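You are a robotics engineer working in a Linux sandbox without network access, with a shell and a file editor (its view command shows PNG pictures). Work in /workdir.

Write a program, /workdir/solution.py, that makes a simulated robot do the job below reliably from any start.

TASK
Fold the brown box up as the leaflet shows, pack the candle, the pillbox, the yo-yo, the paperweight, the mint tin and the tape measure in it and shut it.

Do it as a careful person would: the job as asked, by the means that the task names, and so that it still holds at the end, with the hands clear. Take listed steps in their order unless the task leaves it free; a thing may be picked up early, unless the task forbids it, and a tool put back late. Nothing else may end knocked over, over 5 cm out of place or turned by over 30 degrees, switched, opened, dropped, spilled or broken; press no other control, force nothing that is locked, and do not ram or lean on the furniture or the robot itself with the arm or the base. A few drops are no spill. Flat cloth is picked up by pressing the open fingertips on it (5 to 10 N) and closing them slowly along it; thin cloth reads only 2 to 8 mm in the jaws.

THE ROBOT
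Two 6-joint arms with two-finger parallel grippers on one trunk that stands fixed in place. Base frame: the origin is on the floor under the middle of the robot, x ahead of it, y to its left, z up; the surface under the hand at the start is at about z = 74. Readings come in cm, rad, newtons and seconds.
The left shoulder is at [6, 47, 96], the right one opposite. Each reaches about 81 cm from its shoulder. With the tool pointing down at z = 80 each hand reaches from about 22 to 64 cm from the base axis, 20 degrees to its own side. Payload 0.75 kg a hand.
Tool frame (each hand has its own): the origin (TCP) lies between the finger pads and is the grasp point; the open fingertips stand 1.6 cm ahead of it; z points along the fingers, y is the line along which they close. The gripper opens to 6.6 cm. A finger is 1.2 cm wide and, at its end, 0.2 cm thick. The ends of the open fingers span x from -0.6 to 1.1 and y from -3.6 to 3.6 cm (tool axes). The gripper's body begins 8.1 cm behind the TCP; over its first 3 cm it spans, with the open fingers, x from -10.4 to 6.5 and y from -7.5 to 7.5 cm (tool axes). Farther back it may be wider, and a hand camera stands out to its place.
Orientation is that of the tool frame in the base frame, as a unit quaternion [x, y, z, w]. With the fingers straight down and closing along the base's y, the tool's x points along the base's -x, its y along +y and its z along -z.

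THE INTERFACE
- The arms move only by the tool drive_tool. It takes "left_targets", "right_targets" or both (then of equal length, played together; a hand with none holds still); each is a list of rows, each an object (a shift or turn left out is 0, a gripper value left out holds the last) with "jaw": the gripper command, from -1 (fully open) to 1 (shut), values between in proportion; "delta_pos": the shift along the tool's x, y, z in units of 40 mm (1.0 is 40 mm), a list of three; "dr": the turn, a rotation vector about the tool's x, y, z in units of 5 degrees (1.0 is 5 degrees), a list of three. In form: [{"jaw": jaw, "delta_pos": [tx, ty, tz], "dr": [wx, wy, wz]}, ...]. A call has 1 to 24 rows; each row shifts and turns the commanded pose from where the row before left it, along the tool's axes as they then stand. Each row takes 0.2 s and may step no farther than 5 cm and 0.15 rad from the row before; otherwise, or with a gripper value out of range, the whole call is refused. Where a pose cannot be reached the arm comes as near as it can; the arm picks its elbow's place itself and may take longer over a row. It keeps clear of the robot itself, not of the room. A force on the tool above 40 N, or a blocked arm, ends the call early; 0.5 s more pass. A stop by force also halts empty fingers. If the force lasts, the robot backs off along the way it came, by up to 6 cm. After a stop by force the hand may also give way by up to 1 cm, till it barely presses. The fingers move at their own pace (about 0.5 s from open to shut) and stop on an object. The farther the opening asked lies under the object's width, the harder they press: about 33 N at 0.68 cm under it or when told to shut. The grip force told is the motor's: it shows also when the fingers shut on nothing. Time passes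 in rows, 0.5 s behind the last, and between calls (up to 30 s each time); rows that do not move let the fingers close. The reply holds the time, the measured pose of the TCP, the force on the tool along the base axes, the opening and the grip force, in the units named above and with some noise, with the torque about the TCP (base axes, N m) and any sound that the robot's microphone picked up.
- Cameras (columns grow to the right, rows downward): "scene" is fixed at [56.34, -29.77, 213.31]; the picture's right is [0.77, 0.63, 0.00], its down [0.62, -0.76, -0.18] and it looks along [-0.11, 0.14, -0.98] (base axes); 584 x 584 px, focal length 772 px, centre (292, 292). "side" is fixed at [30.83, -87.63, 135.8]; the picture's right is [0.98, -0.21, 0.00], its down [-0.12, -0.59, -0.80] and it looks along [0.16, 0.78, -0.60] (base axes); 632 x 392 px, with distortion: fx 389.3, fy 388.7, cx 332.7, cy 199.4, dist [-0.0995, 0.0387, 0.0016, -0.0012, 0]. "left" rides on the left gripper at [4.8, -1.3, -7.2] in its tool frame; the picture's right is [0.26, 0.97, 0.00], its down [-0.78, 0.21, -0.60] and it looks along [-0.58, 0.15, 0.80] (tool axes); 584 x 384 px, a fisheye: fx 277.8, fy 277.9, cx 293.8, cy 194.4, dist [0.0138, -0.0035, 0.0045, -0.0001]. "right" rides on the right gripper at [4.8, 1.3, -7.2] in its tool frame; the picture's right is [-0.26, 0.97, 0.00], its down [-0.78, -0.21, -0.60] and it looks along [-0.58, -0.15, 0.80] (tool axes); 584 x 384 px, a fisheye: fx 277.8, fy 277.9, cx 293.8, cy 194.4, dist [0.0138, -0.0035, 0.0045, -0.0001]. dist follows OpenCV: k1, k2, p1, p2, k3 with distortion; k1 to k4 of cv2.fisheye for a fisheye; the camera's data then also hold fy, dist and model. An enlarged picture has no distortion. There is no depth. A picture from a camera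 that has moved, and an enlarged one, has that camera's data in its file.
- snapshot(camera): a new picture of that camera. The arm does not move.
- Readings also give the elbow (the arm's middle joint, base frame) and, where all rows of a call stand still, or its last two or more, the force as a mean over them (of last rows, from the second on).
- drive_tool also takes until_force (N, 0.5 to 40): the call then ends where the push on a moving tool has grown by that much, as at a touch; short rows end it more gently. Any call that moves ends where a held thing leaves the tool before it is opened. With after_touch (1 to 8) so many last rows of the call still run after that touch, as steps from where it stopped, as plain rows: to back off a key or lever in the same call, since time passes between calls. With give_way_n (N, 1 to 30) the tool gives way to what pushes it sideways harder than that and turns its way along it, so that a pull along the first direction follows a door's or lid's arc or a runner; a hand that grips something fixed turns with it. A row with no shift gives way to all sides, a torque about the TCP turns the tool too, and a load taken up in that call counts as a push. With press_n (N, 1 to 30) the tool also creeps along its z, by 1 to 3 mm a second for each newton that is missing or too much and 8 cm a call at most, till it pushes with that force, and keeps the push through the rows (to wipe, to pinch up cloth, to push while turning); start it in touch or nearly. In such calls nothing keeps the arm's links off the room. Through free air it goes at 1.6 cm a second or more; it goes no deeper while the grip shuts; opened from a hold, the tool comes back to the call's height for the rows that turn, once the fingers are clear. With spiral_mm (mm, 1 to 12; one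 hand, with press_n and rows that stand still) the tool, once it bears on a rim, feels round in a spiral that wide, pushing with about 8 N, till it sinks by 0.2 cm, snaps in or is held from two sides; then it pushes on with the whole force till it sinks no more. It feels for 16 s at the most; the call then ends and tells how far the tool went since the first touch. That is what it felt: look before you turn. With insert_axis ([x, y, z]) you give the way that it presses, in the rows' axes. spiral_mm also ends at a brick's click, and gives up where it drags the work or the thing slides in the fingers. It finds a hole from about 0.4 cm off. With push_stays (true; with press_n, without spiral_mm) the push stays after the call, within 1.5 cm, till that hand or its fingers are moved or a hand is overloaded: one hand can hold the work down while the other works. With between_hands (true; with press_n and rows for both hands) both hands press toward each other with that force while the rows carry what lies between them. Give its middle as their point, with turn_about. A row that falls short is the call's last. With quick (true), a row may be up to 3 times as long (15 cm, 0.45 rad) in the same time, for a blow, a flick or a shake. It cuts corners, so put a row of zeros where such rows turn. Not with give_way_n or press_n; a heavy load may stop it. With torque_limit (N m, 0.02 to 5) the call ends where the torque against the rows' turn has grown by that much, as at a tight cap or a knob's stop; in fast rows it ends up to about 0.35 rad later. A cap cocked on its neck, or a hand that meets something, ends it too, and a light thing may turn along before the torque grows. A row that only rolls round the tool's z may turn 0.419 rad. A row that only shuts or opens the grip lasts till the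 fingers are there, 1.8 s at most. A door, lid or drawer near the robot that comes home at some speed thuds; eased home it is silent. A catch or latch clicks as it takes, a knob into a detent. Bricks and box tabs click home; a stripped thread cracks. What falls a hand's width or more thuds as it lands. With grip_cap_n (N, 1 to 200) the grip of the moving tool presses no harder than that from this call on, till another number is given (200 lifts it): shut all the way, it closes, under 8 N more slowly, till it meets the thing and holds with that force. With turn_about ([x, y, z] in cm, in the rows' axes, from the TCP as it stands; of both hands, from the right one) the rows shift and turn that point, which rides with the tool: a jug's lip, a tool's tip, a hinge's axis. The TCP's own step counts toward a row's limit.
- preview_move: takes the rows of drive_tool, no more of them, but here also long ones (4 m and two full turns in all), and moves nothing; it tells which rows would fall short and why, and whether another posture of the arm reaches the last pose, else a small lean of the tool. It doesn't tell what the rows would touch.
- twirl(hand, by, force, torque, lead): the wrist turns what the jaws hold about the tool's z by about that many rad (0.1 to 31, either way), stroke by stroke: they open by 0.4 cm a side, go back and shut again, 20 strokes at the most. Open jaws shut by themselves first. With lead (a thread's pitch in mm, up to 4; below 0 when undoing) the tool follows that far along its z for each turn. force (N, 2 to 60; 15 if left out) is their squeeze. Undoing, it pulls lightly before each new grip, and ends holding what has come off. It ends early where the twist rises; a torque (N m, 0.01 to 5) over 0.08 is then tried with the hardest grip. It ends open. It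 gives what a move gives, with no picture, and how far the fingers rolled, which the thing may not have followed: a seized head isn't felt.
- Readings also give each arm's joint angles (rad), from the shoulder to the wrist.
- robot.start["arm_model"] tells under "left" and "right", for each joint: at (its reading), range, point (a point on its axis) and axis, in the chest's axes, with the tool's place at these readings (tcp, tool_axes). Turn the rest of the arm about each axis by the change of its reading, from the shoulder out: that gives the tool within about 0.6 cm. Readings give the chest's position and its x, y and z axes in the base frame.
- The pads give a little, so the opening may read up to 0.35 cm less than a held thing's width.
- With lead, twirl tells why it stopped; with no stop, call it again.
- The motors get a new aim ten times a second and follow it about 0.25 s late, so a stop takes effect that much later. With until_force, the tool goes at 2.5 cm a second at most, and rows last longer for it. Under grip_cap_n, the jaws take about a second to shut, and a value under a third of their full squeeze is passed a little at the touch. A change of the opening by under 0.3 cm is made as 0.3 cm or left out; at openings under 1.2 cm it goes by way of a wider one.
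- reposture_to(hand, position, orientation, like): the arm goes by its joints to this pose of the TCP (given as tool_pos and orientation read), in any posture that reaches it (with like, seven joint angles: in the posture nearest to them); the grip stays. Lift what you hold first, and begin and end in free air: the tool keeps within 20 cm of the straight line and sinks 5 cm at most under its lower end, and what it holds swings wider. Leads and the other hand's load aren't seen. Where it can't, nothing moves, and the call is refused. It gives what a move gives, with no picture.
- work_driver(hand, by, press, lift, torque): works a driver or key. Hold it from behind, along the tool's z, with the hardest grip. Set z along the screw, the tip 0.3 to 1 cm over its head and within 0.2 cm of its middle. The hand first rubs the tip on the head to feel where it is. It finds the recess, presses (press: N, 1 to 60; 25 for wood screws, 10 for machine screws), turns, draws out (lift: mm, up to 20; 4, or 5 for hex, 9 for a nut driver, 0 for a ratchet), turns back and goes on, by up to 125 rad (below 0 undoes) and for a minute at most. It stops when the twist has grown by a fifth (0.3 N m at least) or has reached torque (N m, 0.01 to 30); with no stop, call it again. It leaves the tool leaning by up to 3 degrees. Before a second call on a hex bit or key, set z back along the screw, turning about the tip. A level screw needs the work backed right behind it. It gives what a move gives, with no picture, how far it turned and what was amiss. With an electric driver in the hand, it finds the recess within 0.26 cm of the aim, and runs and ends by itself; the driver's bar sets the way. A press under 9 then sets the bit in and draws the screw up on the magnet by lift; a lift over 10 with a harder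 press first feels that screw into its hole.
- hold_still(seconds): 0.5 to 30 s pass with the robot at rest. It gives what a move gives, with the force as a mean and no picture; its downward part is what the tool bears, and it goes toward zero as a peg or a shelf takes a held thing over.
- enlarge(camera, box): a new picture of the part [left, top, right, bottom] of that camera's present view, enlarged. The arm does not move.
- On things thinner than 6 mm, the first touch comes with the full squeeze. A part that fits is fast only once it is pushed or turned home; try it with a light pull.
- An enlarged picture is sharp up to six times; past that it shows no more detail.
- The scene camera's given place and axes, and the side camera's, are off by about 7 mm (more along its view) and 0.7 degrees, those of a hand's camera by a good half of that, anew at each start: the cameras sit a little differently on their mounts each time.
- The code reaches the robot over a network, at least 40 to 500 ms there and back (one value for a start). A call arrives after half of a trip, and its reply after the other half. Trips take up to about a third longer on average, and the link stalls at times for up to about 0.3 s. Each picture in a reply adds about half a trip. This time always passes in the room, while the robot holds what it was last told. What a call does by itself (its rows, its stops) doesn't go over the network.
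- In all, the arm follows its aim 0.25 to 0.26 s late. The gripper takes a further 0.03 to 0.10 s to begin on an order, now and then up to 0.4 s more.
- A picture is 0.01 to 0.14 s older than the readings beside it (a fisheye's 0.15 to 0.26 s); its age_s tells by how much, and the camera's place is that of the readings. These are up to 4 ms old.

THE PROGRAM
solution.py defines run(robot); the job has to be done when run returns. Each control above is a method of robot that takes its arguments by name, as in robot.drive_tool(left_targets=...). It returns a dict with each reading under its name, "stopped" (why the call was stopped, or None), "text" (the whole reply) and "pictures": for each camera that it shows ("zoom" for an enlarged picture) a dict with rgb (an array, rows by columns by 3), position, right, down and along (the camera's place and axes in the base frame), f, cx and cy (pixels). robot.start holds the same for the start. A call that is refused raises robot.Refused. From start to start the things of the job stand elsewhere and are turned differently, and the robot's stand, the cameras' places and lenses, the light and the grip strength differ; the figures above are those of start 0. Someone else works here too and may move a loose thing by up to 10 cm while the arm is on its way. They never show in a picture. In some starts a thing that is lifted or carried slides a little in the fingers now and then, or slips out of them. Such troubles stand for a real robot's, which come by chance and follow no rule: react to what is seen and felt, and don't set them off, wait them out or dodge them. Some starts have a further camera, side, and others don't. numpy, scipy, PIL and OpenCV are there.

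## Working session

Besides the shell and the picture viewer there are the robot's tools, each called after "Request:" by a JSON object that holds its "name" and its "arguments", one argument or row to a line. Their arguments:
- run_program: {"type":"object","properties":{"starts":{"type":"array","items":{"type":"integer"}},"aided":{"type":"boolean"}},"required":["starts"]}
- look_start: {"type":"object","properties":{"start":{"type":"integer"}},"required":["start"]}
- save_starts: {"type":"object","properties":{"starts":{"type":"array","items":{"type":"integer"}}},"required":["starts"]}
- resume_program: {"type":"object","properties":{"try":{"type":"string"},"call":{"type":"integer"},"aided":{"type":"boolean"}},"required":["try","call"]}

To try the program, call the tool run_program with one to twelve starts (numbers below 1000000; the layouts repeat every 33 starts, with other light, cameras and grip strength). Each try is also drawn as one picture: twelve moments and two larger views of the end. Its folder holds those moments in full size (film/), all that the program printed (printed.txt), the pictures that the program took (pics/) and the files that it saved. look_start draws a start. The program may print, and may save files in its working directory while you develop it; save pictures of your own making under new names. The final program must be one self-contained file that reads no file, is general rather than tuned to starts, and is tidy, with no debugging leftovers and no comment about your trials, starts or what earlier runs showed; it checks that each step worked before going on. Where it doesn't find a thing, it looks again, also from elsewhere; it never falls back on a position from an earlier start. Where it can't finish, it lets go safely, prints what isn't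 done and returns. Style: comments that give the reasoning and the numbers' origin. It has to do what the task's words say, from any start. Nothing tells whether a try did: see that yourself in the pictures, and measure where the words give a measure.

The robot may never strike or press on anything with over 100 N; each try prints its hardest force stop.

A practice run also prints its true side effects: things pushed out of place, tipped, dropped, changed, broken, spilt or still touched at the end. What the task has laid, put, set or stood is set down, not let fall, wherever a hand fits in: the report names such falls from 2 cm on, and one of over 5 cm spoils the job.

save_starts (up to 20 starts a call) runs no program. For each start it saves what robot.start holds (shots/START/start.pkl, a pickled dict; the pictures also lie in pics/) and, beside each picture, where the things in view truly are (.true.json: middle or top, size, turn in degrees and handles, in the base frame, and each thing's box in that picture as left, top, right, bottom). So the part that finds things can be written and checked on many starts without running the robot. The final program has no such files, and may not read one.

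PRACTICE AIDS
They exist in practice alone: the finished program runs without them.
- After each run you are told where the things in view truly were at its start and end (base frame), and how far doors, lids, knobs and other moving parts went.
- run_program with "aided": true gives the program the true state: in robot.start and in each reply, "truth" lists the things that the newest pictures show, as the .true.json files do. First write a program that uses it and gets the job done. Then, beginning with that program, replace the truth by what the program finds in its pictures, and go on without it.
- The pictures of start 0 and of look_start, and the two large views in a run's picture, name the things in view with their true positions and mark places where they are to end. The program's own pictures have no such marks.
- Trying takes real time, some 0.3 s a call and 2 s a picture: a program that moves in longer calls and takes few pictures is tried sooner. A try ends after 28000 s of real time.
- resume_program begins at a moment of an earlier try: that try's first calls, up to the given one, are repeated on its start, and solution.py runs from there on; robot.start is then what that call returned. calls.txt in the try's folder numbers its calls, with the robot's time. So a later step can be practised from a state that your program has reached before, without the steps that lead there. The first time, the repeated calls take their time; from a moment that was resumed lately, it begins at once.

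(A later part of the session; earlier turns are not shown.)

Request:
{"name": "run_program", "arguments": {
  "starts": [131,133,137,138,139,141,143,144,146,147,150,151]
}}

```text
start 131: the program ran to its end; ended at 2135 s after 1109 calls; force stops 1, the hardest at 40 N; side effects: none; picture: runs/102_start131/film.png
truly, at the start (base frame, cm): brown box middle [40.2, -3.3, 74.1], turned 168.0 degrees; candle middle [30.2, 22.5, 76.2], turned -8.0 degrees; brown box inside top [40.2, -3.5, 74.3], turned 168.0 degrees; pillbox middle [39.1, 21.3, 75.8], turned -8.0 degrees; yo-yo middle [31.4, 31.4, 76.2], turned -8.0 degrees; paperweight middle [40.4, 30.2, 75.9], turned -8.0 degrees; mint tin middle [32.7, 40.3, 75.7], turned -8.0 degrees; tape measure middle [41.6, 38.8, 75.7], turned -8.0 degrees; brown box right side middle [28.1, -0.8, 74.1], turned to 0.0 degrees (shut 90.0, open 0.0); brown box front wall middle [42.5, 7.4, 74.1], turned to -0.0 degrees (shut 90.0, open 0.0); brown box right front ear middle [30.4, 10.2, 74.1], turned to -0.0 degrees (shut 90.0, open 0.0); brown box wall top middle [43.0, 9.9, 74.1], turned to -0.0 degrees (shut 90.0, open 0.0); brown box back wall middle [38.0, -14.0, 74.1], turned to -0.0 degrees (shut 90.0, open 0.0); brown box right back ear middle [25.8, -11.4, 74.1], turned to 0.0 degrees (shut 90.0, open 0.0); brown box inner wall middle [43.5, 12.4, 74.1], turned to 0.0 degrees (shut 90.0, open 0.0); brown box left side middle [52.4, -5.9, 74.1], turned to 0.0 degrees (shut 90.0, open 0.0)
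truly, at the end (base frame, cm): brown box middle [38.4, -11.7, 74.1], turned -173.0 degrees; candle middle [32.7, -15.4, 75.6], turned -1.0 degrees; brown box inside top [38.4, -11.9, 74.3], turned -173.0 degrees; pillbox middle [31.6, -9.1, 75.2], turned -2.0 degrees; yo-yo middle [38.2, -15.6, 75.6], turned 14.0 degrees; paperweight middle [37.4, -8.9, 75.3], turned 7.0 degrees; mint tin middle [44.5, -14.1, 75.1], turned -84.0 degrees; tape measure middle [43.0, -8.2, 75.2], turned -44.0 degrees; brown box right back ear middle [31.8, -20.9, 76.4], turned to 89.4 degrees (shut 90.0, open 0.0); brown box back wall middle [39.4, -20.4, 76.4], turned to 87.1 degrees (shut 90.0, open 0.0); blue kit board middle [35.9, 30.8, 74.4], turned -8.0 degrees; brown box lid middle [38.5, -12.4, 78.9], turned to 91.2 degrees (shut 90.0, open 0.0); brown box right lid wing middle [29.0, -13.2, 77.2], turned to 98.3 degrees (shut 90.0, open 0.0); brown box left back ear middle [46.9, -19.1, 76.4], turned to 89.6 degrees (shut 90.0, open 0.0); brown box right side middle [28.3, -12.9, 76.4], turned to 90.0 degrees (shut 90.0, open 0.0); brown box left lid wing middle [48.0, -10.9, 77.2], turned to 90.2 degrees (shut 90.0, open 0.0)
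truly, parts that move: brown box right side turns from 90 (shut) to 0 (open) degrees: 0 at the start, 0 to 144.3 on the way, 90 at the end; brown box front wall turns from 90 (shut) to 0 (open) degrees: -0 at the start, -0.1 to 90.7 on the way, 89.4 at the end; brown box right front ear turns from 90 (shut) to 0 (open) degrees: -0 at the start, -21.8 to 128.3 on the way, 89.6 at the end; brown box wall top turns from 90 (shut) to 0 (open) degrees: -0 at the start, -0 to 98.5 on the way, 80 at the end; brown box back wall turns from 90 (shut) to 0 (open) degrees: -0 at the start, -1.7 to 90.7 on the way, 87.1 at the end; brown box right back ear turns from 90 (shut) to 0 (open) degrees: 0 at the start, -21.8 to 172 on the way, 89.4 at the end; brown box inner wall turns from 90 (shut) to 0 (open) degrees: 0 at the start, -0.8 to 109.6 on the way, 99 at the end; brown box left side turns from 90 (shut) to 0 (open) degrees: 0 at the start, 0 to 142.1 on the way, 89.5 at the end

start 133: the program ran to its end; ended at 1752 s after 992 calls; force stops 0; side effects: none; picture: runs/102_start133/film.png
truly, at the start (base frame, cm): brown box middle [44.0, -12.8, 74.1], turned 177.0 degrees; candle middle [52.3, 16.7, 76.2], turned 95.0 degrees; brown box inside top [43.9, -13.0, 74.3], turned 177.0 degrees; pillbox middle [51.5, 25.7, 75.8], turned 95.0 degrees; yo-yo middle [43.3, 15.9, 76.2], turned 95.0 degrees; paperweight middle [42.5, 24.9, 75.9], turned 95.0 degrees; mint tin middle [34.3, 15.1, 75.7], turned 95.0 degrees; tape measure middle [33.8, 24.1, 75.7], turned 95.0 degrees; brown box right front ear middle [32.2, -0.9, 74.1], turned to -0.0 degrees (shut 90.0, open 0.0); brown box right side middle [31.6, -12.1, 74.1], turned to 0.0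 degrees (shut 90.0, open 0.0); brown box front wall middle [44.6, -1.9, 74.1], turned to -0.0 degrees (shut 90.0, open 0.0); brown box wall top middle [44.7, 0.7, 74.1], turned to -0.0 degrees (shut 90.0, open 0.0); brown box inner wall middle [44.9, 3.2, 74.1], turned to 0.0 degrees (shut 90.0, open 0.0); brown box right back ear middle [31.0, -22.9, 74.1], turned to 0.0 degrees (shut 90.0, open 0.0); brown box back wall middle [43.3, -23.7, 74.1], turned to -0.0 degrees (shut 90.0, open 0.0); brown box left front ear middle [57.0, -2.4, 74.1], turned to -0.0 degrees (shut 90.0, open 0.0)
truly, at the end (base frame, cm): brown box middle [36.4, -11.4, 74.1], turned -177.0 degrees; candle middle [30.6, -15.0, 75.6], turned 68.0 degrees; brown box inside top [36.4, -11.6, 74.3], turned -177.0 degrees; pillbox middle [29.7, -8.7, 75.2], turned 99.0 degrees; yo-yo middle [36.3, -15.4, 75.6], turned 101.0 degrees; paperweight middle [35.5, -8.5, 75.3], turned 64.0 degrees; mint tin middle [42.4, -14.5, 75.1], turned 96.0 degrees; tape measure middle [42.0, -8.2, 75.2], turned 100.0 degrees; brown box back wall middle [36.9, -20.1, 76.4], turned to 87.2 degrees (shut 90.0, open 0.0); brown box right back ear middle [29.3, -20.1, 76.3], turned to 89.8 degrees (shut 90.0, open 0.0); brown box left back ear middle [44.5, -19.3, 76.4], turned to 89.3 degrees (shut 90.0, open 0.0); blue kit board middle [42.9, 20.4, 74.4], turned 95.0 degrees; brown box lid middle [36.4, -12.1, 78.7], turned to 92.2 degrees (shut 90.0, open 0.0); brown box right lid wing middle [26.7, -12.3, 77.0], turned to 90.6 degrees (shut 90.0, open 0.0); brown box right side middle [26.3, -12.0, 76.4], turned to 91.0 degrees (shut 90.0, open 0.0); brown box left lid wing middle [45.9, -11.2, 77.0], turned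 to 94.9 degrees (shut 90.0, open 0.0)
truly, parts that move: brown box right front ear turns from 90 (shut) to 0 (open) degrees: -0 at the start, -22.4 to 135.1 on the way, 89.6 at the end; brown box right side turns from 90 (shut) to 0 (open) degrees: 0 at the start, 0 to 144 on the way, 91 at the end; brown box front wall turns from 90 (shut) to 0 (open) degrees: -0 at the start, -0.1 to 90.7 on the way, 89.4 at the end; brown box wall top turns from 90 (shut) to 0 (open) degrees: -0 at the start, -0 to 98.4 on the way, 80.6 at the end; brown box inner wall turns from 90 (shut) to 0 (open) degrees: 0 at the start, -0.6 to 109.4 on the way, 98.4 at the end; brown box right back ear turns from 90 (shut) to 0 (open) degrees: 0 at the start, -22.4 to 172 on the way, 89.8 at the end; brown box back wall turns from 90 (shut) to 0 (open) degrees: -0 at the start, -1 to 90.7 on the way, 87.2 at the end; brown box left front ear turns from 90 (shut) to 0 (open) degrees: -0 at the start, -11.6 to 119.9 on the way, 89.6 at the end

start 137: the program ran to its end; ended at 1839 s after 1035 calls; force stops 0; side effects: none; picture: runs/102_start137/film.png
truly, at the start (base frame, cm): brown box middle [40.5, -11.8, 74.1], turned -169.0 degrees; candle middle [34.0, 22.4, 76.2], turned -89.0 degrees; brown box inside top [40.6, -11.9, 74.3], turned -169.0 degrees; pillbox middle [34.2, 13.4, 75.8], turned -89.0 degrees; yo-yo middle [43.0, 22.6, 76.2], turned -89.0 degrees; paperweight middle [43.2, 13.6, 75.9], turned -89.0 degrees; mint tin middle [52.0, 22.8, 75.7], turned -89.0 degrees; tape measure middle [51.9, 13.8, 75.7], turned -89.0 degrees; brown box right front ear middle [26.2, -3.2, 74.1], turned to -0.0 degrees (shut 90.0, open 0.0); brown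 box right side middle [28.3, -14.2, 74.1], turned to 0.0 degrees (shut 90.0, open 0.0); brown box front wall middle [38.4, -1.1, 74.1], turned to -0.0 degrees (shut 90.0, open 0.0); brown box wall top middle [37.9, 1.5, 74.1], turned to -0.0 degrees (shut 90.0, open 0.0); brown box inner wall middle [37.4, 4.0, 74.1], turned to 0.0 degrees (shut 90.0, open 0.0); brown box right back ear middle [30.4, -24.8, 74.1], turned to 0.0 degrees (shut 90.0, open 0.0); blue kit board middle [43.1, 18.1, 74.4], turned -89.0 degrees; brown box left front ear middle [50.6, 1.6, 74.1], turned to -0.0 degrees (shut 90.0, open 0.0)
truly, at the end (base frame, cm): brown box middle [36.1, -10.8, 74.1], turned -176.0 degrees; candle middle [30.0, -14.5, 75.6], turned -84.0 degrees; brown box inside top [36.1, -11.0, 74.3], turned -176.0 degrees; pillbox middle [29.5, -8.8, 75.2], turned -130.0 degrees; yo-yo middle [35.7, -14.9, 75.6], turned -84.0 degrees; paperweight middle [34.9, -7.9, 75.3], turned -115.0 degrees; mint tin middle [42.1, -13.8, 75.1], turned -86.0 degrees; tape measure middle [41.4, -7.5, 75.2], turned -102.0 degrees; brown box back wall middle [36.7, -19.6, 76.4], turned to 87.0 degrees (shut 90.0, open 0.0); brown box right back ear middle [29.1, -19.7, 76.4], turned to 89.4 degrees (shut 90.0, open 0.0); brown box left back ear middle [44.3, -18.6, 76.4], turned to 89.3 degrees (shut 90.0, open 0.0); brown box lid middle [36.1, -11.6, 79.0], turned to 90.3 degrees (shut 90.0, open 0.0); blue kit board middle [43.1, 18.1, 74.4], turned -89.0 degrees; brown box right lid wing middle [26.5, -11.9, 77.3], turned to 94.1 degrees (shut 90.0, open 0.0); brown box right side middle [25.9, -11.6, 76.4], turned to 89.8 degrees (shut 90.0, open 0.0); brown box left lid wing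 middle [45.8, -10.5, 77.3], turned to 89.9 degrees (shut 90.0, open 0.0)
truly, parts that move: brown box right front ear turns from 90 (shut) to 0 (open) degrees: -0 at the start, -28 to 130.3 on the way, 89.6 at the end; brown box right side turns from 90 (shut) to 0 (open) degrees: 0 at the start, 0 to 146.9 on the way, 89.8 at the end; brown box front wall turns from 90 (shut) to 0 (open) degrees: -0 at the start, -0.1 to 90.7 on the way, 89.4 at the end; brown box wall top turns from 90 (shut) to 0 (open) degrees: -0 at the start, -0 to 97.8 on the way, 81.2 at the end; brown box inner wall turns from 90 (shut) to 0 (open) degrees: 0 at the start, -0.9 to 108.7 on the way, 97.8 at the end; brown box right back ear turns from 90 (shut) to 0 (open) degrees: 0 at the start, -27.9 to 172 on the way, 89.4 at the end; brown box left front ear turns from 90 (shut) to 0 (open) degrees: -0 at the start, -9.7 to 120.6 on the way, 90.2 at the end; brown box lid flap turns from 90 (shut) to 0 (open) degrees: 0 at the start, 0 to 136.3 on the way, 88.6 at the end

start 138: the program ran to its end; ended at 1859 s after 1020 calls; force stops 0; side effects: none; picture: runs/102_start138/film.png
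truly, at the start (base frame, cm): brown box middle [44.6, -16.4, 74.1], turned -157.0 degrees; candle middle [35.3, 24.8, 76.2], turned -98.0 degrees; brown box inside top [44.6, -16.5, 74.3], turned -157.0 degrees; pillbox middle [34.1, 15.9, 75.8], turned -98.0 degrees; yo-yo middle [44.2, 23.5, 76.2], turned -98.0 degrees; paperweight middle [43.0, 14.6, 75.9], turned -98.0 degrees; mint tin middle [53.2, 22.2, 75.7], turned -98.0 degrees; tape measure middle [51.6, 13.3, 75.7], turned -98.0 degrees; blue kit board middle [43.6, 19.0, 74.4], turned -98.0 degrees; brown box right front ear middle [28.7, -11.0, 74.1], turned to -0.0 degrees (shut 90.0, open 0.0); brown box inner wall middle [38.2, -1.6, 74.1], turned to 0.0 degrees (shut 90.0, open 0.0); brown box wall top middle [39.2, -4.0, 74.1], turned to -0.0 degrees (shut 90.0, open 0.0); brown box front wall middle [40.2, -6.4, 74.1], turned to -0.0 degrees (shut 90.0, open 0.0); brown box right side middle [33.2, -21.3, 74.1], turned to 0.0 degrees (shut 90.0, open 0.0); towel basket middle [63.5, 49.0, 77.5], turned -90.0 degrees; dishtowel middle [66.2, 47.7, 76.5], its own corners [[66.5, 60.6, 74.5], [59.3, 46.8, 74.7], [72.2, 36.2, 74.5], [72.5, 49.0, 76.1]], 22% lying open
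truly, at the end (base frame, cm): brown box middle [37.0, -11.7, 74.1], turned -177.0 degrees; candle middle [31.1, -15.1, 75.6], turned -95.0 degrees; brown box inside top [37.0, -11.8, 74.3], turned -177.0 degrees; pillbox middle [30.1, -8.7, 75.2], turned -94.0 degrees; yo-yo middle [36.7, -15.4, 75.6], turned -96.0 degrees; paperweight middle [36.0, -8.8, 75.3], turned -118.0 degrees; mint tin middle [42.9, -14.8, 75.1], turned -87.0 degrees; tape measure middle [42.0, -8.8, 75.2], turned -95.0 degrees; brown box right back ear middle [29.8, -20.4, 76.4], turned to 89.3 degrees (shut 90.0, open 0.0); brown box back wall middle [37.5, -20.4, 76.4], turned to 87.1 degrees (shut 90.0, open 0.0); brown box left back ear middle [45.1, -19.6, 76.4], turned to 89.3 degrees (shut 90.0, open 0.0); blue kit board middle [43.6, 19.0, 74.4], turned -98.0 degrees; brown box lid middle [37.0, -12.4, 78.7], turned to 92.2 degrees (shut 90.0, open 0.0); brown box right lid wing middle [27.3, -12.6, 77.0], turned to 91.4 degrees (shut 90.0, open 0.0); brown box right side middle [26.8, -12.2, 76.4], turned to 89.5 degrees (shut 90.0, open 0.0); brown box left lid wing middle [46.5, -11.5, 77.0], turned to 96.5 degrees (shut 90.0, open 0.0)
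truly, parts that move: brown box right front ear turns from 90 (shut) to 0 (open) degrees: -0 at the start, -26.7 to 125.8 on the way, 89.6 at the end; brown box inner wall turns from 90 (shut) to 0 (open) degrees: 0 at the start, -0.9 to 109.9 on the way, 98.1 at the end; brown box wall top turns from 90 (shut) to 0 (open) degrees: -0 at the start, -0 to 98.6 on the way, 80.9 at the end; brown box front wall turns from 90 (shut) to 0 (open) degrees: -0 at the start, -0.4 to 90.7 on the way, 89.4 at the end; brown box right side turns from 90 (shut) to 0 (open) degrees: 0 at the start, 0 to 145.9 on the way, 89.5 at the end; brown box right back ear turns from 90 (shut) to 0 (open) degrees: 0 at the start, -26.7 to 172 on the way, 89.3 at the end; brown box right lid wing turns from 90 (shut) to 0 (open) degrees: 0 at the start, 0 to 161.7 on the way, 91.4 at the end; brown box back wall turns from 90 (shut) to 0 (open) degrees: -0 at the start, -1.2 to 90.7 on the way, 87.1 at the end

start 139: the program ran to its end; ended at 2056 s after 1061 calls; force stops 0; side effects: none; picture: runs/102_start139/film.png
truly, at the start (base frame, cm): brown box middle [39.7, -10.1, 74.1], turned 170.0 degrees; candle middle [35.0, 25.9, 76.2], turned -92.0 degrees; brown box inside top [39.6, -10.2, 74.3], turned 170.0 degrees; pillbox middle [34.6, 16.9, 75.8], turned -92.0 degrees; yo-yo middle [44.0, 25.5, 76.2], turned -92.0 degrees; paperweight middle [43.6, 16.5, 75.9], turned -92.0 degrees; mint tin middle [53.0, 25.1, 75.7], turned -92.0 degrees; tape measure middle [52.3, 16.1, 75.7], turned -92.0 degrees; brown box front wall middle [41.5, 0.7, 74.1], turned to -0.0 degrees (shut 90.0, open 0.0); brown box right front ear middle [29.3, 3.1, 74.1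], turned to -0.0 degrees (shut 90.0, open 0.0); brown box right side middle [27.4, -8.0, 74.1], turned to 0.0 degrees (shut 90.0, open 0.0); brown box wall top middle [41.9, 3.3, 74.1], turned to -0.0 degrees (shut 90.0, open 0.0); brown box inner wall middle [42.4, 5.8, 74.1], turned to -0.0 degrees (shut 90.0, open 0.0); brown box back wall middle [37.8, -20.8, 74.1], turned to -0.0 degrees (shut 90.0, open 0.0); brown box right back ear middle [25.6, -18.7, 74.1], turned to 0.0 degrees (shut 90.0, open 0.0); blue kit board middle [43.8, 21.0, 74.4], turned -92.0 degrees
truly, at the end (base frame, cm): brown box middle [36.7, -11.2, 74.1], turned -175.0 degrees; candle middle [30.8, -15.3, 75.6], turned -7.0 degrees; brown box inside top [36.7, -11.3, 74.3], turned -175.0 degrees; pillbox middle [29.8, -8.9, 75.2], turned -91.0 degrees; yo-yo middle [36.4, -15.1, 75.6], turned -88.0 degrees; paperweight middle [35.6, -8.3, 75.3], turned -115.0 degrees; mint tin middle [42.8, -13.8, 75.1], turned -84.0 degrees; tape measure middle [41.6, -7.7, 75.2], turned -83.0 degrees; brown box back wall middle [37.6, -19.9, 76.4], turned to 87.1 degrees (shut 90.0, open 0.0); brown box right back ear middle [30.0, -20.2, 76.4], turned to 89.4 degrees (shut 90.0, open 0.0); brown box left back ear middle [45.1, -18.7, 76.4], turned to 89.3 degrees (shut 90.0, open 0.0); brown box lid middle [36.8, -11.9, 78.9], turned to 91.4 degrees (shut 90.0, open 0.0); blue kit board middle [43.8, 21.0, 74.4], turned -92.0 degrees; brown box right lid wing middle [27.2, -12.4, 77.1], turned to 93.3 degrees (shut 90.0, open 0.0); brown box right side middle [26.6, -12.1, 76.4], turned to 90.7 degrees (shut 90.0, open 0.0); brown box left lid wing middle [46.4, -10.6, 77.1], turned to 91.9 degrees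 (shut 90.0, open 0.0)
truly, parts that move: brown box front wall turns from 90 (shut) to 0 (open) degrees: -0 at the start, -0.1 to 94.1 on the way, 89.4 at the end; brown box right front ear turns from 90 (shut) to 0 (open) degrees: -0 at the start, -31.8 to 126.2 on the way, 89.6 at the end; brown box right side turns from 90 (shut) to 0 (open) degrees: 0 at the start, 0 to 148.5 on the way, 90.7 at the end; brown box wall top turns from 90 (shut) to 0 (open) degrees: -0 at the start, -0 to 98.4 on the way, 80.7 at the end; brown box inner wall turns from 90 (shut) to 0 (open) degrees: -0 at the start, -0.6 to 108.8 on the way, 98.3 at the end; brown box back wall turns from 90 (shut) to 0 (open) degrees: -0 at the start, -0.8 to 90.7 on the way, 87.1 at the end; brown box right back ear turns from 90 (shut) to 0 (open) degrees: 0 at the start, -31.8 to 172 on the way, 89.4 at the end; brown box left lid wing turns from 90 (shut) to 0 (open) degrees: 0 at the start, 0 to 172 on the way, 91.9 at the end

start 141: the program ran to its end; ended at 2437 s after 1159 calls; force stops 1, the hardest at 40 N; side effects: none; picture: runs/102_start141/film.png
truly, at the start (base frame, cm): brown box middle [41.6, -8.2, 74.1], turned 150.0 degrees; candle middle [41.6, 26.7, 76.2], turned -88.0 degrees; brown box inside top [41.5, -8.3, 74.3], turned 150.0 degrees; pillbox middle [42.0, 17.7, 75.8], turned -88.0 degrees; yo-yo middle [50.6, 27.0, 76.2], turned -88.0 degrees; paperweight middle [51.0, 18.0, 75.9], turned -88.0 degrees; mint tin middle [59.6, 27.3, 75.7], turned -88.0 degrees; tape measure middle [59.7, 18.3, 75.7], turned -88.0 degrees; brown box right side middle [30.9, -1.9, 74.1], turned to 0.0 degrees (shut 90.0, open 0.0); brown box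 right back ear middle [25.4, -11.3, 74.1], turned to 0.0 degrees (shut 90.0, open 0.0); brown box right front ear middle [36.6, 7.7, 74.1], turned to -0.0 degrees (shut 90.0, open 0.0); blue kit board middle [50.8, 22.5, 74.4], turned -88.0 degrees; brown box back wall middle [36.0, -17.6, 74.1], turned to -0.0 degrees (shut 90.0, open 0.0); brown box front wall middle [47.1, 1.2, 74.1], turned to -0.0 degrees (shut 90.0, open 0.0); brown box wall top middle [48.4, 3.4, 74.1], turned to -0.0 degrees (shut 90.0, open 0.0); brown box right lid wing middle [20.8, -21.0, 74.1], turned to 0.0 degrees (shut 90.0, open 0.0)
truly, at the end (base frame, cm): brown box middle [36.8, -9.9, 74.1], turned -171.0 degrees; candle middle [31.3, -13.8, 75.6], turned -94.0 degrees; brown box inside top [36.8, -10.0, 74.3], turned -171.0 degrees; pillbox middle [30.6, -7.5, 75.2], turned -94.0 degrees; yo-yo middle [36.9, -13.8, 75.6], turned -50.0 degrees; paperweight middle [36.0, -7.2, 75.3], turned -111.0 degrees; mint tin middle [43.0, -12.2, 75.1], turned -79.0 degrees; tape measure middle [41.3, -6.1, 75.2], turned -95.0 degrees; brown box right back ear middle [30.5, -19.3, 76.4], turned to 89.5 degrees (shut 90.0, open 0.0); brown box back wall middle [38.1, -18.6, 76.4], turned to 87.1 degrees (shut 90.0, open 0.0); brown box right lid wing middle [27.3, -11.7, 77.2], turned to 90.3 degrees (shut 90.0, open 0.0); brown box right side middle [26.8, -11.4, 76.4], turned to 89.6 degrees (shut 90.0, open 0.0); brown box lid middle [36.9, -10.6, 78.9], turned to 91.2 degrees (shut 90.0, open 0.0); brown box left back ear middle [45.6, -17.0, 76.4], turned to 89.3 degrees (shut 90.0, open 0.0); brown box right front ear middle [28.4, -2.7, 76.4], turned to 89.6 degrees (shut 90.0,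 open 0.0); brown box wall top middle [35.6, -1.6, 78.7], turned to 80.8 degrees (shut 90.0, open 0.0)
truly, parts that move: brown box right side turns from 90 (shut) to 0 (open) degrees: 0 at the start, 0 to 142.4 on the way, 89.6 at the end; brown box right back ear turns from 90 (shut) to 0 (open) degrees: 0 at the start, -17.2 to 172 on the way, 89.5 at the end; brown box right front ear turns from 90 (shut) to 0 (open) degrees: -0 at the start, -17.2 to 133.9 on the way, 89.6 at the end; brown box back wall turns from 90 (shut) to 0 (open) degrees: -0 at the start, -0.8 to 90.7 on the way, 87.1 at the end; brown box front wall turns from 90 (shut) to 0 (open) degrees: -0 at the start, -0.1 to 90.7 on the way, 89.4 at the end; brown box wall top turns from 90 (shut) to 0 (open) degrees: -0 at the start, -0 to 98.6 on the way, 80.8 at the end; brown box right lid wing turns from 90 (shut) to 0 (open) degrees: 0 at the start, 0 to 161.5 on the way, 90.3 at the end; brown box left lid wing turns from 90 (shut) to 0 (open) degrees: 0 at the start, 0 to 172 on the way, 95.7 at the end

start 143: the program ran to its end; ended at 1759 s after 955 calls; force stops 0; side effects: none; picture: runs/102_start143/film.png
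truly, at the start (base frame, cm): brown box middle [42.8, -26.4, 74.1], turned 151.0 degrees; candle middle [35.1, 15.2, 76.2], turned -88.0 degrees; brown box inside top [42.7, -26.6, 74.3], turned 151.0 degrees; pillbox middle [35.4, 6.2, 75.8], turned -88.0 degrees; yo-yo middle [44.0, 15.5, 76.2], turned -88.0 degrees; paperweight middle [44.4, 6.5, 75.9], turned -88.0 degrees; mint tin middle [53.0, 15.8, 75.7], turned -88.0 degrees; tape measure middle [53.1, 6.8, 75.7], turned -88.0 degrees; blue kit board middle [44.2, 11.0, 74.4], turned -88.0 degrees; brown box right front ear middle [37.3, -10.6, 74.1], turned to -0.0 degrees (shut 90.0, open 0.0); brown box right side middle [31.9, -20.4, 74.1], turned to 0.0 degrees (shut 90.0, open 0.0); brown box front wall middle [48.0, -16.8, 74.1], turned to -0.0 degrees (shut 90.0, open 0.0); brown box right back ear middle [26.7, -29.9, 74.1], turned to 0.0 degrees (shut 90.0, open 0.0); brown box wall top middle [49.3, -14.6, 74.1], turned to -0.0 degrees (shut 90.0, open 0.0); brown box inner wall middle [50.5, -12.4, 74.1], turned to 0.0 degrees (shut 90.0, open 0.0); towel basket middle [63.5, 39.0, 77.5], turned -90.0 degrees
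truly, at the end (base frame, cm): brown box middle [35.4, -11.2, 74.1], turned 171.0 degrees; candle middle [35.1, 15.2, 76.2], turned -88.0 degrees; brown box inside top [35.4, -11.3, 74.3], turned 171.0 degrees; pillbox middle [35.4, 6.2, 75.8], turned -88.0 degrees; yo-yo middle [44.0, 15.5, 76.2], turned -88.0 degrees; paperweight middle [44.4, 6.5, 75.9], turned -88.0 degrees; mint tin middle [53.0, 15.8, 75.7], turned -88.0 degrees; tape measure middle [53.1, 6.8, 75.7], turned -88.0 degrees; brown box lid flap middle [30.3, -42.1, 74.2], turned to 0.1 degrees (shut 90.0, open 0.0); brown box left lid wing middle [43.1, -34.4, 74.7], turned to 17.3 degrees (shut 90.0, open 0.0); brown box lid middle [31.9, -32.2, 74.1], turned to -0.0 degrees (shut 90.0, open 0.0); blue kit board middle [44.2, 11.0, 74.4], turned -88.0 degrees; brown box right front ear middle [29.5, -1.8, 76.5], turned to 89.6 degrees (shut 90.0, open 0.0); brown box left back ear middle [41.7, -21.9, 76.4], turned to 61.2 degrees (shut 90.0, open 0.0); brown box right lid wing middle [20.6, -30.7, 74.2], turned to 0.6 degrees (shut 90.0, open 0.0); brown box wall top middle [36.8, -2.9, 78.7], turned to 80.6 degrees (shut 90.0, open 0.0)
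truly, parts that move: brown box right front ear turns from 90 (shut) to 0 (open) degrees: -0 at the start, -28.7 to 124.6 on the way, 89.6 at the end; brown box right side turns from 90 (shut) to 0 (open) degrees: 0 at the start, 0 to 147.1 on the way, 88.9 at the end; brown box front wall turns from 90 (shut) to 0 (open) degrees: -0 at the start, -0.1 to 91.7 on the way, 89.4 at the end; brown box right back ear turns from 90 (shut) to 0 (open) degrees: 0 at the start, -28.6 to 122.1 on the way, 61 at the end; brown box wall top turns from 90 (shut) to 0 (open) degrees: -0 at the start, -0 to 97.7 on the way, 80.6 at the end; brown box inner wall turns from 90 (shut) to 0 (open) degrees: 0 at the start, 0 to 109 on the way, 98.4 at the end; brown box left lid wing turns from 90 (shut) to 0 (open) degrees: 0 at the start, 0 to 39.6 on the way, 17.3 at the end; brown box lid flap turns from 90 (shut) to 0 (open) degrees: 0 at the start, 0 to 0.2 on the way, 0.1 at the end

start 144: the program ran to its end; ended at 1916 s after 1093 calls; force stops 0; side effects: none; picture: runs/102_start144/film.png
truly, at the start (base frame, cm): brown box middle [41.3, -26.9, 74.1], turned -163.0 degrees; candle middle [43.1, 12.7, 76.2], turned -80.0 degrees; brown box inside top [41.3, -27.1, 74.3], turned -163.0 degrees; pillbox middle [44.6, 3.8, 75.8], turned -80.0 degrees; yo-yo middle [52.0, 14.2, 76.2], turned -80.0 degrees; paperweight middle [53.4, 5.3, 75.9], turned -80.0 degrees; mint tin middle [60.8, 15.6, 75.7], turned -80.0 degrees; tape measure middle [62.1, 6.7, 75.7], turned -80.0 degrees; brown box front wall middle [38.0, -16.5, 74.1], turned to -0.0 degrees (shut 90.0, open 0.0); brown box wall top middle [37.2, -14.0, 74.1], turned to -0.0 degrees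 (shut 90.0, open 0.0); brown box inner wall middle [36.5, -11.6, 74.1], turned to 0.0 degrees (shut 90.0, open 0.0); brown box right front ear middle [26.1, -20.0, 74.1], turned to -0.0 degrees (shut 90.0, open 0.0); brown box right side middle [29.5, -30.6, 74.1], turned to 0.0 degrees (shut 90.0, open 0.0); brown box left front ear middle [49.8, -12.5, 74.1], turned to -0.0 degrees (shut 90.0, open 0.0); brown box left side middle [53.1, -23.2, 74.1], turned to 0.0 degrees (shut 90.0, open 0.0); brown box back wall middle [44.6, -37.3, 74.1], turned to -0.0 degrees (shut 90.0, open 0.0)
truly, at the end (base frame, cm): brown box middle [36.9, -11.6, 74.1], turned 178.0 degrees; candle middle [30.6, -14.5, 75.6], turned -130.0 degrees; brown box inside top [36.9, -11.7, 74.3], turned 178.0 degrees; pillbox middle [31.2, -8.6, 75.2], turned -133.0 degrees; yo-yo middle [36.4, -15.4, 75.6], turned -117.0 degrees; paperweight middle [36.2, -8.6, 75.3], turned -122.0 degrees; mint tin middle [42.8, -14.9, 75.1], turned -92.0 degrees; tape measure middle [42.3, -8.9, 75.2], turned -104.0 degrees; brown box back wall middle [36.6, -20.3, 76.4], turned to 87.7 degrees (shut 90.0, open 0.0); brown box right back ear middle [29.0, -19.6, 76.4], turned to 90.0 degrees (shut 90.0, open 0.0); brown box left back ear middle [44.2, -20.2, 76.4], turned to 90.0 degrees (shut 90.0, open 0.0); brown box lid middle [36.9, -12.2, 78.6], turned to 92.7 degrees (shut 90.0, open 0.0); brown box right lid wing middle [27.4, -11.6, 76.9], turned to 96.2 degrees (shut 90.0, open 0.0); brown box left lid wing middle [46.6, -12.3, 76.8], turned to 91.5 degrees (shut 90.0, open 0.0); brown box right side middle [26.7, -11.2, 76.4], turned to 89.2 degrees (shut 90.0, open 0.0); brown box left side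 middle [47.1, -11.9, 76.4], turned to 89.2 degrees (shut 90.0, open 0.0)
truly, parts that move: brown box front wall turns from 90 (shut) to 0 (open) degrees: -0 at the start, -0.1 to 90.7 on the way, 89.4 at the end; brown box wall top turns from 90 (shut) to 0 (open) degrees: -0 at the start, -0 to 98.5 on the way, 83 at the end; brown box inner wall turns from 90 (shut) to 0 (open) degrees: 0 at the start, -0.5 to 109.3 on the way, 96 at the end; brown box right front ear turns from 90 (shut) to 0 (open) degrees: -0 at the start, -28.1 to 126.4 on the way, 89.6 at the end; brown box right side turns from 90 (shut) to 0 (open) degrees: 0 at the start, 0 to 146.9 on the way, 89.2 at the end; brown box left front ear turns from 90 (shut) to 0 (open) degrees: -0 at the start, -23.7 to 125.3 on the way, 89.6 at the end; brown box left side turns from 90 (shut) to 0 (open) degrees: 0 at the start, 0 to 144.5 on the way, 89.2 at the end; brown box back wall turns from 90 (shut) to 0 (open) degrees: -0 at the start, -1.1 to 90.7 on the way, 87.7 at the end

start 146: the program ran to its end; ended at 2232 s after 1058 calls; force stops 0; side effects: none; picture: runs/102_start146/film.png
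truly, at the start (base frame, cm): brown box middle [46.0, -7.6, 74.1], turned 178.0 degrees; candle middle [35.5, 29.0, 76.2], turned -90.0 degrees; brown box inside top [46.0, -7.8, 74.3], turned 178.0 degrees; pillbox middle [35.5, 20.0, 75.8], turned -90.0 degrees; yo-yo middle [44.5, 29.0, 76.2], turned -90.0 degrees; paperweight middle [44.5, 20.0, 75.9], turned -90.0 degrees; mint tin middle [53.5, 29.0, 75.7], turned -90.0 degrees; tape measure middle [53.2, 20.0, 75.7], turned -90.0 degrees; brown box right side middle [33.6, -7.1, 74.1], turned to 0.0 degrees (shut 90.0, open 0.0); brown box right front ear middle [34.1, 4.0, 74.1], turned to -0.0 degrees (shut 90.0, open 0.0); brown box right back ear middle [33.2, -18.0, 74.1], turned to 0.0 degrees (shut 90.0, open 0.0); brown box front wall middle [46.4, 3.3, 74.1], turned to -0.0 degrees (shut 90.0, open 0.0); brown box wall top middle [46.5, 5.9, 74.1], turned to -0.0 degrees (shut 90.0, open 0.0); brown box back wall middle [45.6, -18.5, 74.1], turned to -0.0 degrees (shut 90.0, open 0.0); brown box inner wall middle [46.6, 8.4, 74.1], turned to 0.0 degrees (shut 90.0, open 0.0); brown box right lid wing middle [33.8, -28.8, 74.1], turned to 0.0 degrees (shut 90.0, open 0.0)
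truly, at the end (base frame, cm): brown box middle [38.4, -11.9, 74.1], turned -173.0 degrees; candle middle [32.2, -15.7, 75.6], turned -54.0 degrees; brown box inside top [38.4, -12.1, 74.3], turned -173.0 degrees; pillbox middle [31.9, -9.6, 75.2], turned -126.0 degrees; yo-yo middle [38.3, -16.0, 75.6], turned -37.0 degrees; mint tin middle [44.3, -14.5, 75.1], turned -83.0 degrees; tape measure middle [43.8, -8.2, 75.2], turned -86.0 degrees; brown box right back ear middle [31.9, -21.1, 76.3], turned to 89.7 degrees (shut 90.0, open 0.0); brown box back wall middle [39.4, -20.6, 76.4], turned to 87.1 degrees (shut 90.0, open 0.0); brown box lid middle [38.5, -12.6, 78.9], turned to 91.4 degrees (shut 90.0, open 0.0); blue kit board middle [44.5, 24.5, 74.4], turned -90.0 degrees; brown box left back ear middle [47.0, -19.3, 76.4], turned to 89.6 degrees (shut 90.0, open 0.0); brown box right lid wing middle [28.9, -13.4, 77.1], turned to 92.1 degrees (shut 90.0, open 0.0); brown box right side middle [28.4, -13.1, 76.4], turned to 91.2 degrees (shut 90.0, open 0.0); brown box left lid wing middle [48.0, -11.2, 77.1], turned to 92.3 degrees (shut 90.0, open 0.0); brown box left side middle [48.5, -10.7, 76.4], turned to 89.2 degrees (shut 90.0, open 0.0)
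truly, parts that move: brown box right side turns from 90 (shut) to 0 (open) degrees: 0 at the start, 0 to 151 on the way, 91.2 at the end; brown box right front ear turns from 90 (shut) to 0 (open) degrees: -0 at the start, -46.6 to 127.2 on the way, 89.6 at the end; brown box right back ear turns from 90 (shut) to 0 (open) degrees: 0 at the start, -46.6 to 172 on the way, 89.7 at the end; brown box front wall turns from 90 (shut) to 0 (open) degrees: -0 at the start, -0.4 to 91.2 on the way, 89.4 at the end; brown box wall top turns from 90 (shut) to 0 (open) degrees: -0 at the start, -0 to 97.8 on the way, 81.3 at the end; brown box back wall turns from 90 (shut) to 0 (open) degrees: -0 at the start, -1.4 to 90.8 on the way, 87.1 at the end; brown box inner wall turns from 90 (shut) to 0 (open) degrees: 0 at the start, -0.7 to 108.1 on the way, 97.7 at the end; brown box right lid wing turns from 90 (shut) to 0 (open) degrees: 0 at the start, 0 to 162.5 on the way, 92.1 at the end

start 147: the program ran to its end; ended at 2027 s after 1165 calls; force stops 0; side effects: none; picture: runs/102_start147/film.png
truly, at the start (base frame, cm): brown box middle [47.0, -21.6, 74.1], turned -176.0 degrees; candle middle [45.8, 27.4, 76.2], turned -176.0 degrees; brown box inside top [47.0, -21.8, 74.3], turned -176.0 degrees; pillbox middle [36.9, 26.7, 75.8], turned -176.0 degrees; yo-yo middle [46.5, 18.4, 76.2], turned -176.0 degrees; paperweight middle [37.5, 17.7, 75.9], turned -176.0 degrees; mint tin middle [47.2, 9.4, 75.7], turned -176.0 degrees; tape measure middle [38.2, 9.0, 75.7], turned -176.0 degrees; blue kit board middle [42.0, 18.0, 74.4], turned -176.0 degrees; brown box right front ear middle [33.9, -11.3, 74.1], turned to -0.0 degrees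 (shut 90.0, open 0.0); towel basket middle [68.5, 44.0, 77.5], turned -90.0 degrees; brown box right side middle [34.6, -22.5, 74.1], turned to 0.0 degrees (shut 90.0, open 0.0); dishtowel middle [71.2, 42.7, 76.5], its own corners [[71.6, 55.6, 74.5], [64.3, 41.8, 74.7], [77.2, 31.1, 74.5], [77.6, 44.0, 76.1]], 22% lying open; brown box wall top middle [46.1, -8.1, 74.1], turned to -0.0 degrees (shut 90.0, open 0.0); brown box inner wall middle [45.9, -5.6, 74.1], turned to 0.0 degrees (shut 90.0, open 0.0); brown box front wall middle [46.3, -10.7, 74.1], turned to -0.0 degrees (shut 90.0, open 0.0)
truly, at the end (base frame, cm): brown box middle [40.6, -9.4, 74.1], turned -177.0 degrees; candle middle [34.6, -12.8, 75.6], turned 174.0 degrees; brown box inside top [40.7, -9.6, 74.3], turned -177.0 degrees; pillbox middle [34.0, -6.7, 75.2], turned 173.0 degrees; yo-yo middle [40.1, -13.1, 75.6], turned 173.0 degrees; paperweight middle [39.6, -6.4, 75.3], turned 123.0 degrees; mint tin middle [46.7, -12.3, 75.1], turned 93.0 degrees; tape measure middle [45.9, -6.1, 75.2], turned 158.0 degrees; brown box right back ear middle [33.5, -18.2, 76.4], turned to 89.5 degrees (shut 90.0, open 0.0); brown box back wall middle [41.2, -18.2, 76.4], turned to 86.9 degrees (shut 90.0, open 0.0); blue kit board middle [42.0, 18.0, 74.4], turned -176.0 degrees; brown box lid middle [40.7, -10.2, 79.3], turned to 88.8 degrees (shut 90.0, open 0.0); brown box right lid wing middle [31.1, -10.3, 77.6], turned to 93.3 degrees (shut 90.0, open 0.0); brown box left back ear middle [48.7, -17.3, 76.4], turned to 89.3 degrees (shut 90.0, open 0.0); brown box right side middle [30.5, -10.0, 76.4], turned to 89.2 degrees (shut 90.0, open 0.0); brown box right front ear middle [32.8, -1.5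, 76.4], turned to 89.6 degrees (shut 90.0, open 0.0)
truly, parts that move: brown box right front ear turns from 90 (shut) to 0 (open) degrees: -0 at the start, -28.9 to 127.1 on the way, 89.6 at the end; brown box right side turns from 90 (shut) to 0 (open) degrees: 0 at the start, 0 to 147.2 on the way, 89.2 at the end; brown box wall top turns from 90 (shut) to 0 (open) degrees: -0 at the start, -0.2 to 97.8 on the way, 80.6 at the end; brown box inner wall turns from 90 (shut) to 0 (open) degrees: 0 at the start, -0.1 to 105.1 on the way, 98.3 at the end; brown box front wall turns from 90 (shut) to 0 (open) degrees: -0 at the start, -0.1 to 90.7 on the way, 89.4 at the end; brown box right lid wing turns from 90 (shut) to 0 (open) degrees: 0 at the start, 0 to 164.9 on the way, 93.3 at the end; brown box lid turns from 90 (shut) to 0 (open) degrees: 0 at the start, -2.3 to 91.7 on the way, 88.8 at the end; brown box lid flap turns from 90 (shut) to 0 (open) degrees: 0 at the start, 0 to 131.2 on the way, 89.4 at the end

start 150: the program ran to its end; ended at 1801 s after 1037 calls; force stops 0; side effects: none; picture: runs/102_start150/film.png
truly, at the start (base frame, cm): brown box middle [47.3, -24.5, 74.1], turned -165.0 degrees; candle middle [39.4, 13.2, 76.2], turned -88.0 degrees; brown box inside top [47.3, -24.7, 74.3], turned -165.0 degrees; pillbox middle [39.7, 4.2, 75.8], turned -88.0 degrees; yo-yo middle [48.4, 13.5, 76.2], turned -88.0 degrees; paperweight middle [48.7, 4.5, 75.9], turned -88.0 degrees; mint tin middle [57.4, 13.8, 75.7], turned -88.0 degrees; tape measure middle [57.5, 4.8, 75.7], turned -88.0 degrees; brown box right side middle [35.3, -27.8, 74.1], turned to 0.0 degrees (shut 90.0, open 0.0); brown box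 right front ear middle [32.4, -17.1, 74.1], turned to -0.0 degrees (shut 90.0, open 0.0); brown box front wall middle [44.4, -14.0, 74.1], turned to -0.0 degrees (shut 90.0, open 0.0); brown box wall top middle [43.7, -11.5, 74.1], turned to -0.0 degrees (shut 90.0, open 0.0); brown box right back ear middle [38.2, -38.3, 74.1], turned to 0.0 degrees (shut 90.0, open 0.0); blue kit board middle [48.6, 9.0, 74.4], turned -88.0 degrees; brown box inner wall middle [43.0, -9.1, 74.1], turned to 0.0 degrees (shut 90.0, open 0.0); brown box back wall middle [50.2, -35.1, 74.1], turned to -0.0 degrees (shut 90.0, open 0.0)
truly, at the end (base frame, cm): brown box middle [40.4, -11.5, 74.1], turned -171.0 degrees; candle middle [35.5, -15.3, 75.6], turned -96.0 degrees; pillbox middle [33.9, -9.4, 75.2], turned -108.0 degrees; yo-yo middle [41.3, -15.2, 75.6], turned -94.0 degrees; paperweight middle [39.6, -8.5, 75.3], turned -110.0 degrees; mint tin middle [47.0, -13.6, 75.1], turned -81.0 degrees; tape measure middle [45.3, -7.6, 75.2], turned -110.0 degrees; brown box right back ear middle [34.2, -21.0, 76.4], turned to 89.3 degrees (shut 90.0, open 0.0); brown box back wall middle [41.8, -20.2, 76.4], turned to 87.0 degrees (shut 90.0, open 0.0); brown box right lid wing middle [30.9, -13.4, 77.3], turned to 91.3 degrees (shut 90.0, open 0.0); brown box lid middle [40.5, -12.2, 79.0], turned to 90.4 degrees (shut 90.0, open 0.0); brown box right side middle [30.4, -13.1, 76.4], turned to 89.1 degrees (shut 90.0, open 0.0); brown box left back ear middle [49.3, -18.5, 76.4], turned to 89.3 degrees (shut 90.0, open 0.0); brown box left lid wing middle [50.0, -10.3, 77.3], turned to 92.5 degrees (shut 90.0, open 0.0); blue kit board middle [48.6, 9.5, 74.4], turned -90.0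 degrees; brown box left side middle [50.5, -9.8, 76.4], turned to 89.1 degrees (shut 90.0, open 0.0)
truly, parts that move: brown box right side turns from 90 (shut) to 0 (open) degrees: 0 at the start, 0 to 155.9 on the way, 89.1 at the end; brown box right front ear turns from 90 (shut) to 0 (open) degrees: -0 at the start, -61.7 to 128.1 on the way, 89.6 at the end; brown box front wall turns from 90 (shut) to 0 (open) degrees: -0 at the start, -0.1 to 90.7 on the way, 89.4 at the end; brown box wall top turns from 90 (shut) to 0 (open) degrees: -0 at the start, -0 to 97.9 on the way, 80.8 at the end; brown box right back ear turns from 90 (shut) to 0 (open) degrees: 0 at the start, -61.7 to 172 on the way, 89.3 at the end; brown box inner wall turns from 90 (shut) to 0 (open) degrees: 0 at the start, -0.7 to 109.2 on the way, 98.1 at the end; brown box back wall turns from 90 (shut) to 0 (open) degrees: -0 at the start, -0.9 to 90.7 on the way, 87 at the end; brown box right lid wing turns from 90 (shut) to 0 (open) degrees: 0 at the start, 0 to 166 on the way, 91.3 at the end

start 151: the program ran to its end; ended at 986 s after 584 calls; force stops 1, the hardest at 40 N; side effects: none; picture: runs/102_start151/film.png
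truly, at the start (base frame, cm): brown box middle [43.5, -23.3, 74.1], turned -172.0 degrees; candle middle [46.6, 24.4, 76.2], turned 172.0 degrees; brown box inside top [43.6, -23.5, 74.3], turned -172.0 degrees; pillbox middle [37.6, 25.6, 75.8], turned 172.0 degrees; yo-yo middle [45.4, 15.5, 76.2], turned 172.0 degrees; paperweight middle [36.4, 16.7, 75.9], turned 172.0 degrees; mint tin middle [44.2, 6.6, 75.7], turned 172.0 degrees; tape measure middle [35.3, 8.0, 75.7], turned 172.0 degrees; blue kit board middle [40.9, 16.1, 74.4], turned 172.0 degrees; brown box right front ear middle [29.7, -14.0, 74.1], turned to -0.0 degrees (shut 90.0, open 0.0); brown box inner wall middle [41.3, -7.5, 74.1], turned to 0.0 degrees (shut 90.0, open 0.0); brown box wall top middle [41.6, -10.0, 74.1], turned to -0.0 degrees (shut 90.0, open 0.0); brown box front wall middle [42.0, -12.5, 74.1], turned to -0.0 degrees (shut 90.0, open 0.0); brown box right side middle [31.3, -25.1, 74.1], turned to 0.0 degrees (shut 90.0, open 0.0); towel basket middle [68.5, 39.0, 77.5], turned -90.0 degrees; brown box left front ear middle [54.2, -10.5, 74.1], turned to -0.0 degrees (shut 90.0, open 0.0)
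truly, at the end (base frame, cm): brown box middle [40.3, -17.9, 74.2], turned -177.0 degrees; candle middle [46.6, 24.4, 76.2], turned 172.0 degrees; brown box inside top [40.3, -18.1, 74.3], turned -177.0 degrees; pillbox middle [37.6, 25.6, 75.8], turned 172.0 degrees; yo-yo middle [45.4, 15.5, 76.2], turned 172.0 degrees; paperweight middle [36.4, 16.7, 75.9], turned 172.0 degrees; mint tin middle [44.2, 6.6, 75.7], turned 172.0 degrees; tape measure middle [35.3, 8.0, 75.7], turned 172.0 degrees; brown box inner wall middle [39.5, -4.0, 79.2], turned to 1.3 degrees (shut 90.0, open 0.0); brown box wall top middle [39.6, -5.4, 77.1], turned to 17.3 degrees (shut 90.0, open 0.0); brown box front wall middle [39.7, -7.4, 75.5], turned to 36.2 degrees (shut 90.0, open 0.0); brown box right front ear middle [32.3, -9.6, 76.6], turned to 80.5 degrees (shut 90.0, open 0.0); brown box left front ear middle [47.6, -8.3, 76.8], turned to 72.9 degrees (shut 90.0, open 0.0); brown box lid flap middle [42.1, -49.1, 74.2], turned to 0.1 degrees (shut 90.0, open 0.0); blue kit board middle [40.9, 16.1, 74.4], turned 172.0 degrees; brown box right side middle [30.0, -18.5, 76.4], turned to 86.0 degrees (shut 90.0, open 0.0)
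truly, parts that move: brown box right front ear turns from 90 (shut) to 0 (open) degrees: -0 at the start, -55.7 to 132.1 on the way, 80.5 at the end; brown box inner wall turns from 90 (shut) to 0 (open) degrees: 0 at the start, -0.5 to 14.6 on the way, 1.3 at the end; brown box wall top turns from 90 (shut) to 0 (open) degrees: -0 at the start, -0 to 40.5 on the way, 17.3 at the end; brown box front wall turns from 90 (shut) to 0 (open) degrees: -0 at the start, -0.1 to 89.8 on the way, 36.2 at the end; brown box right side turns from 90 (shut) to 0 (open) degrees: 0 at the start, 0 to 153.8 on the way, 86 at the end; brown box left front ear turns from 90 (shut) to 0 (open) degrees: -0 at the start, -13.7 to 123.1 on the way, 72.9 at the end; brown box back wall turns from 90 (shut) to 0 (open) degrees: -0 at the start, -0.9 to 0.3 on the way, -0.2 at the end; brown box right back ear turns from 90 (shut) to 0 (open) degrees: 0 at the start, -55.7 to 122.6 on the way, 60.4 at the end
```

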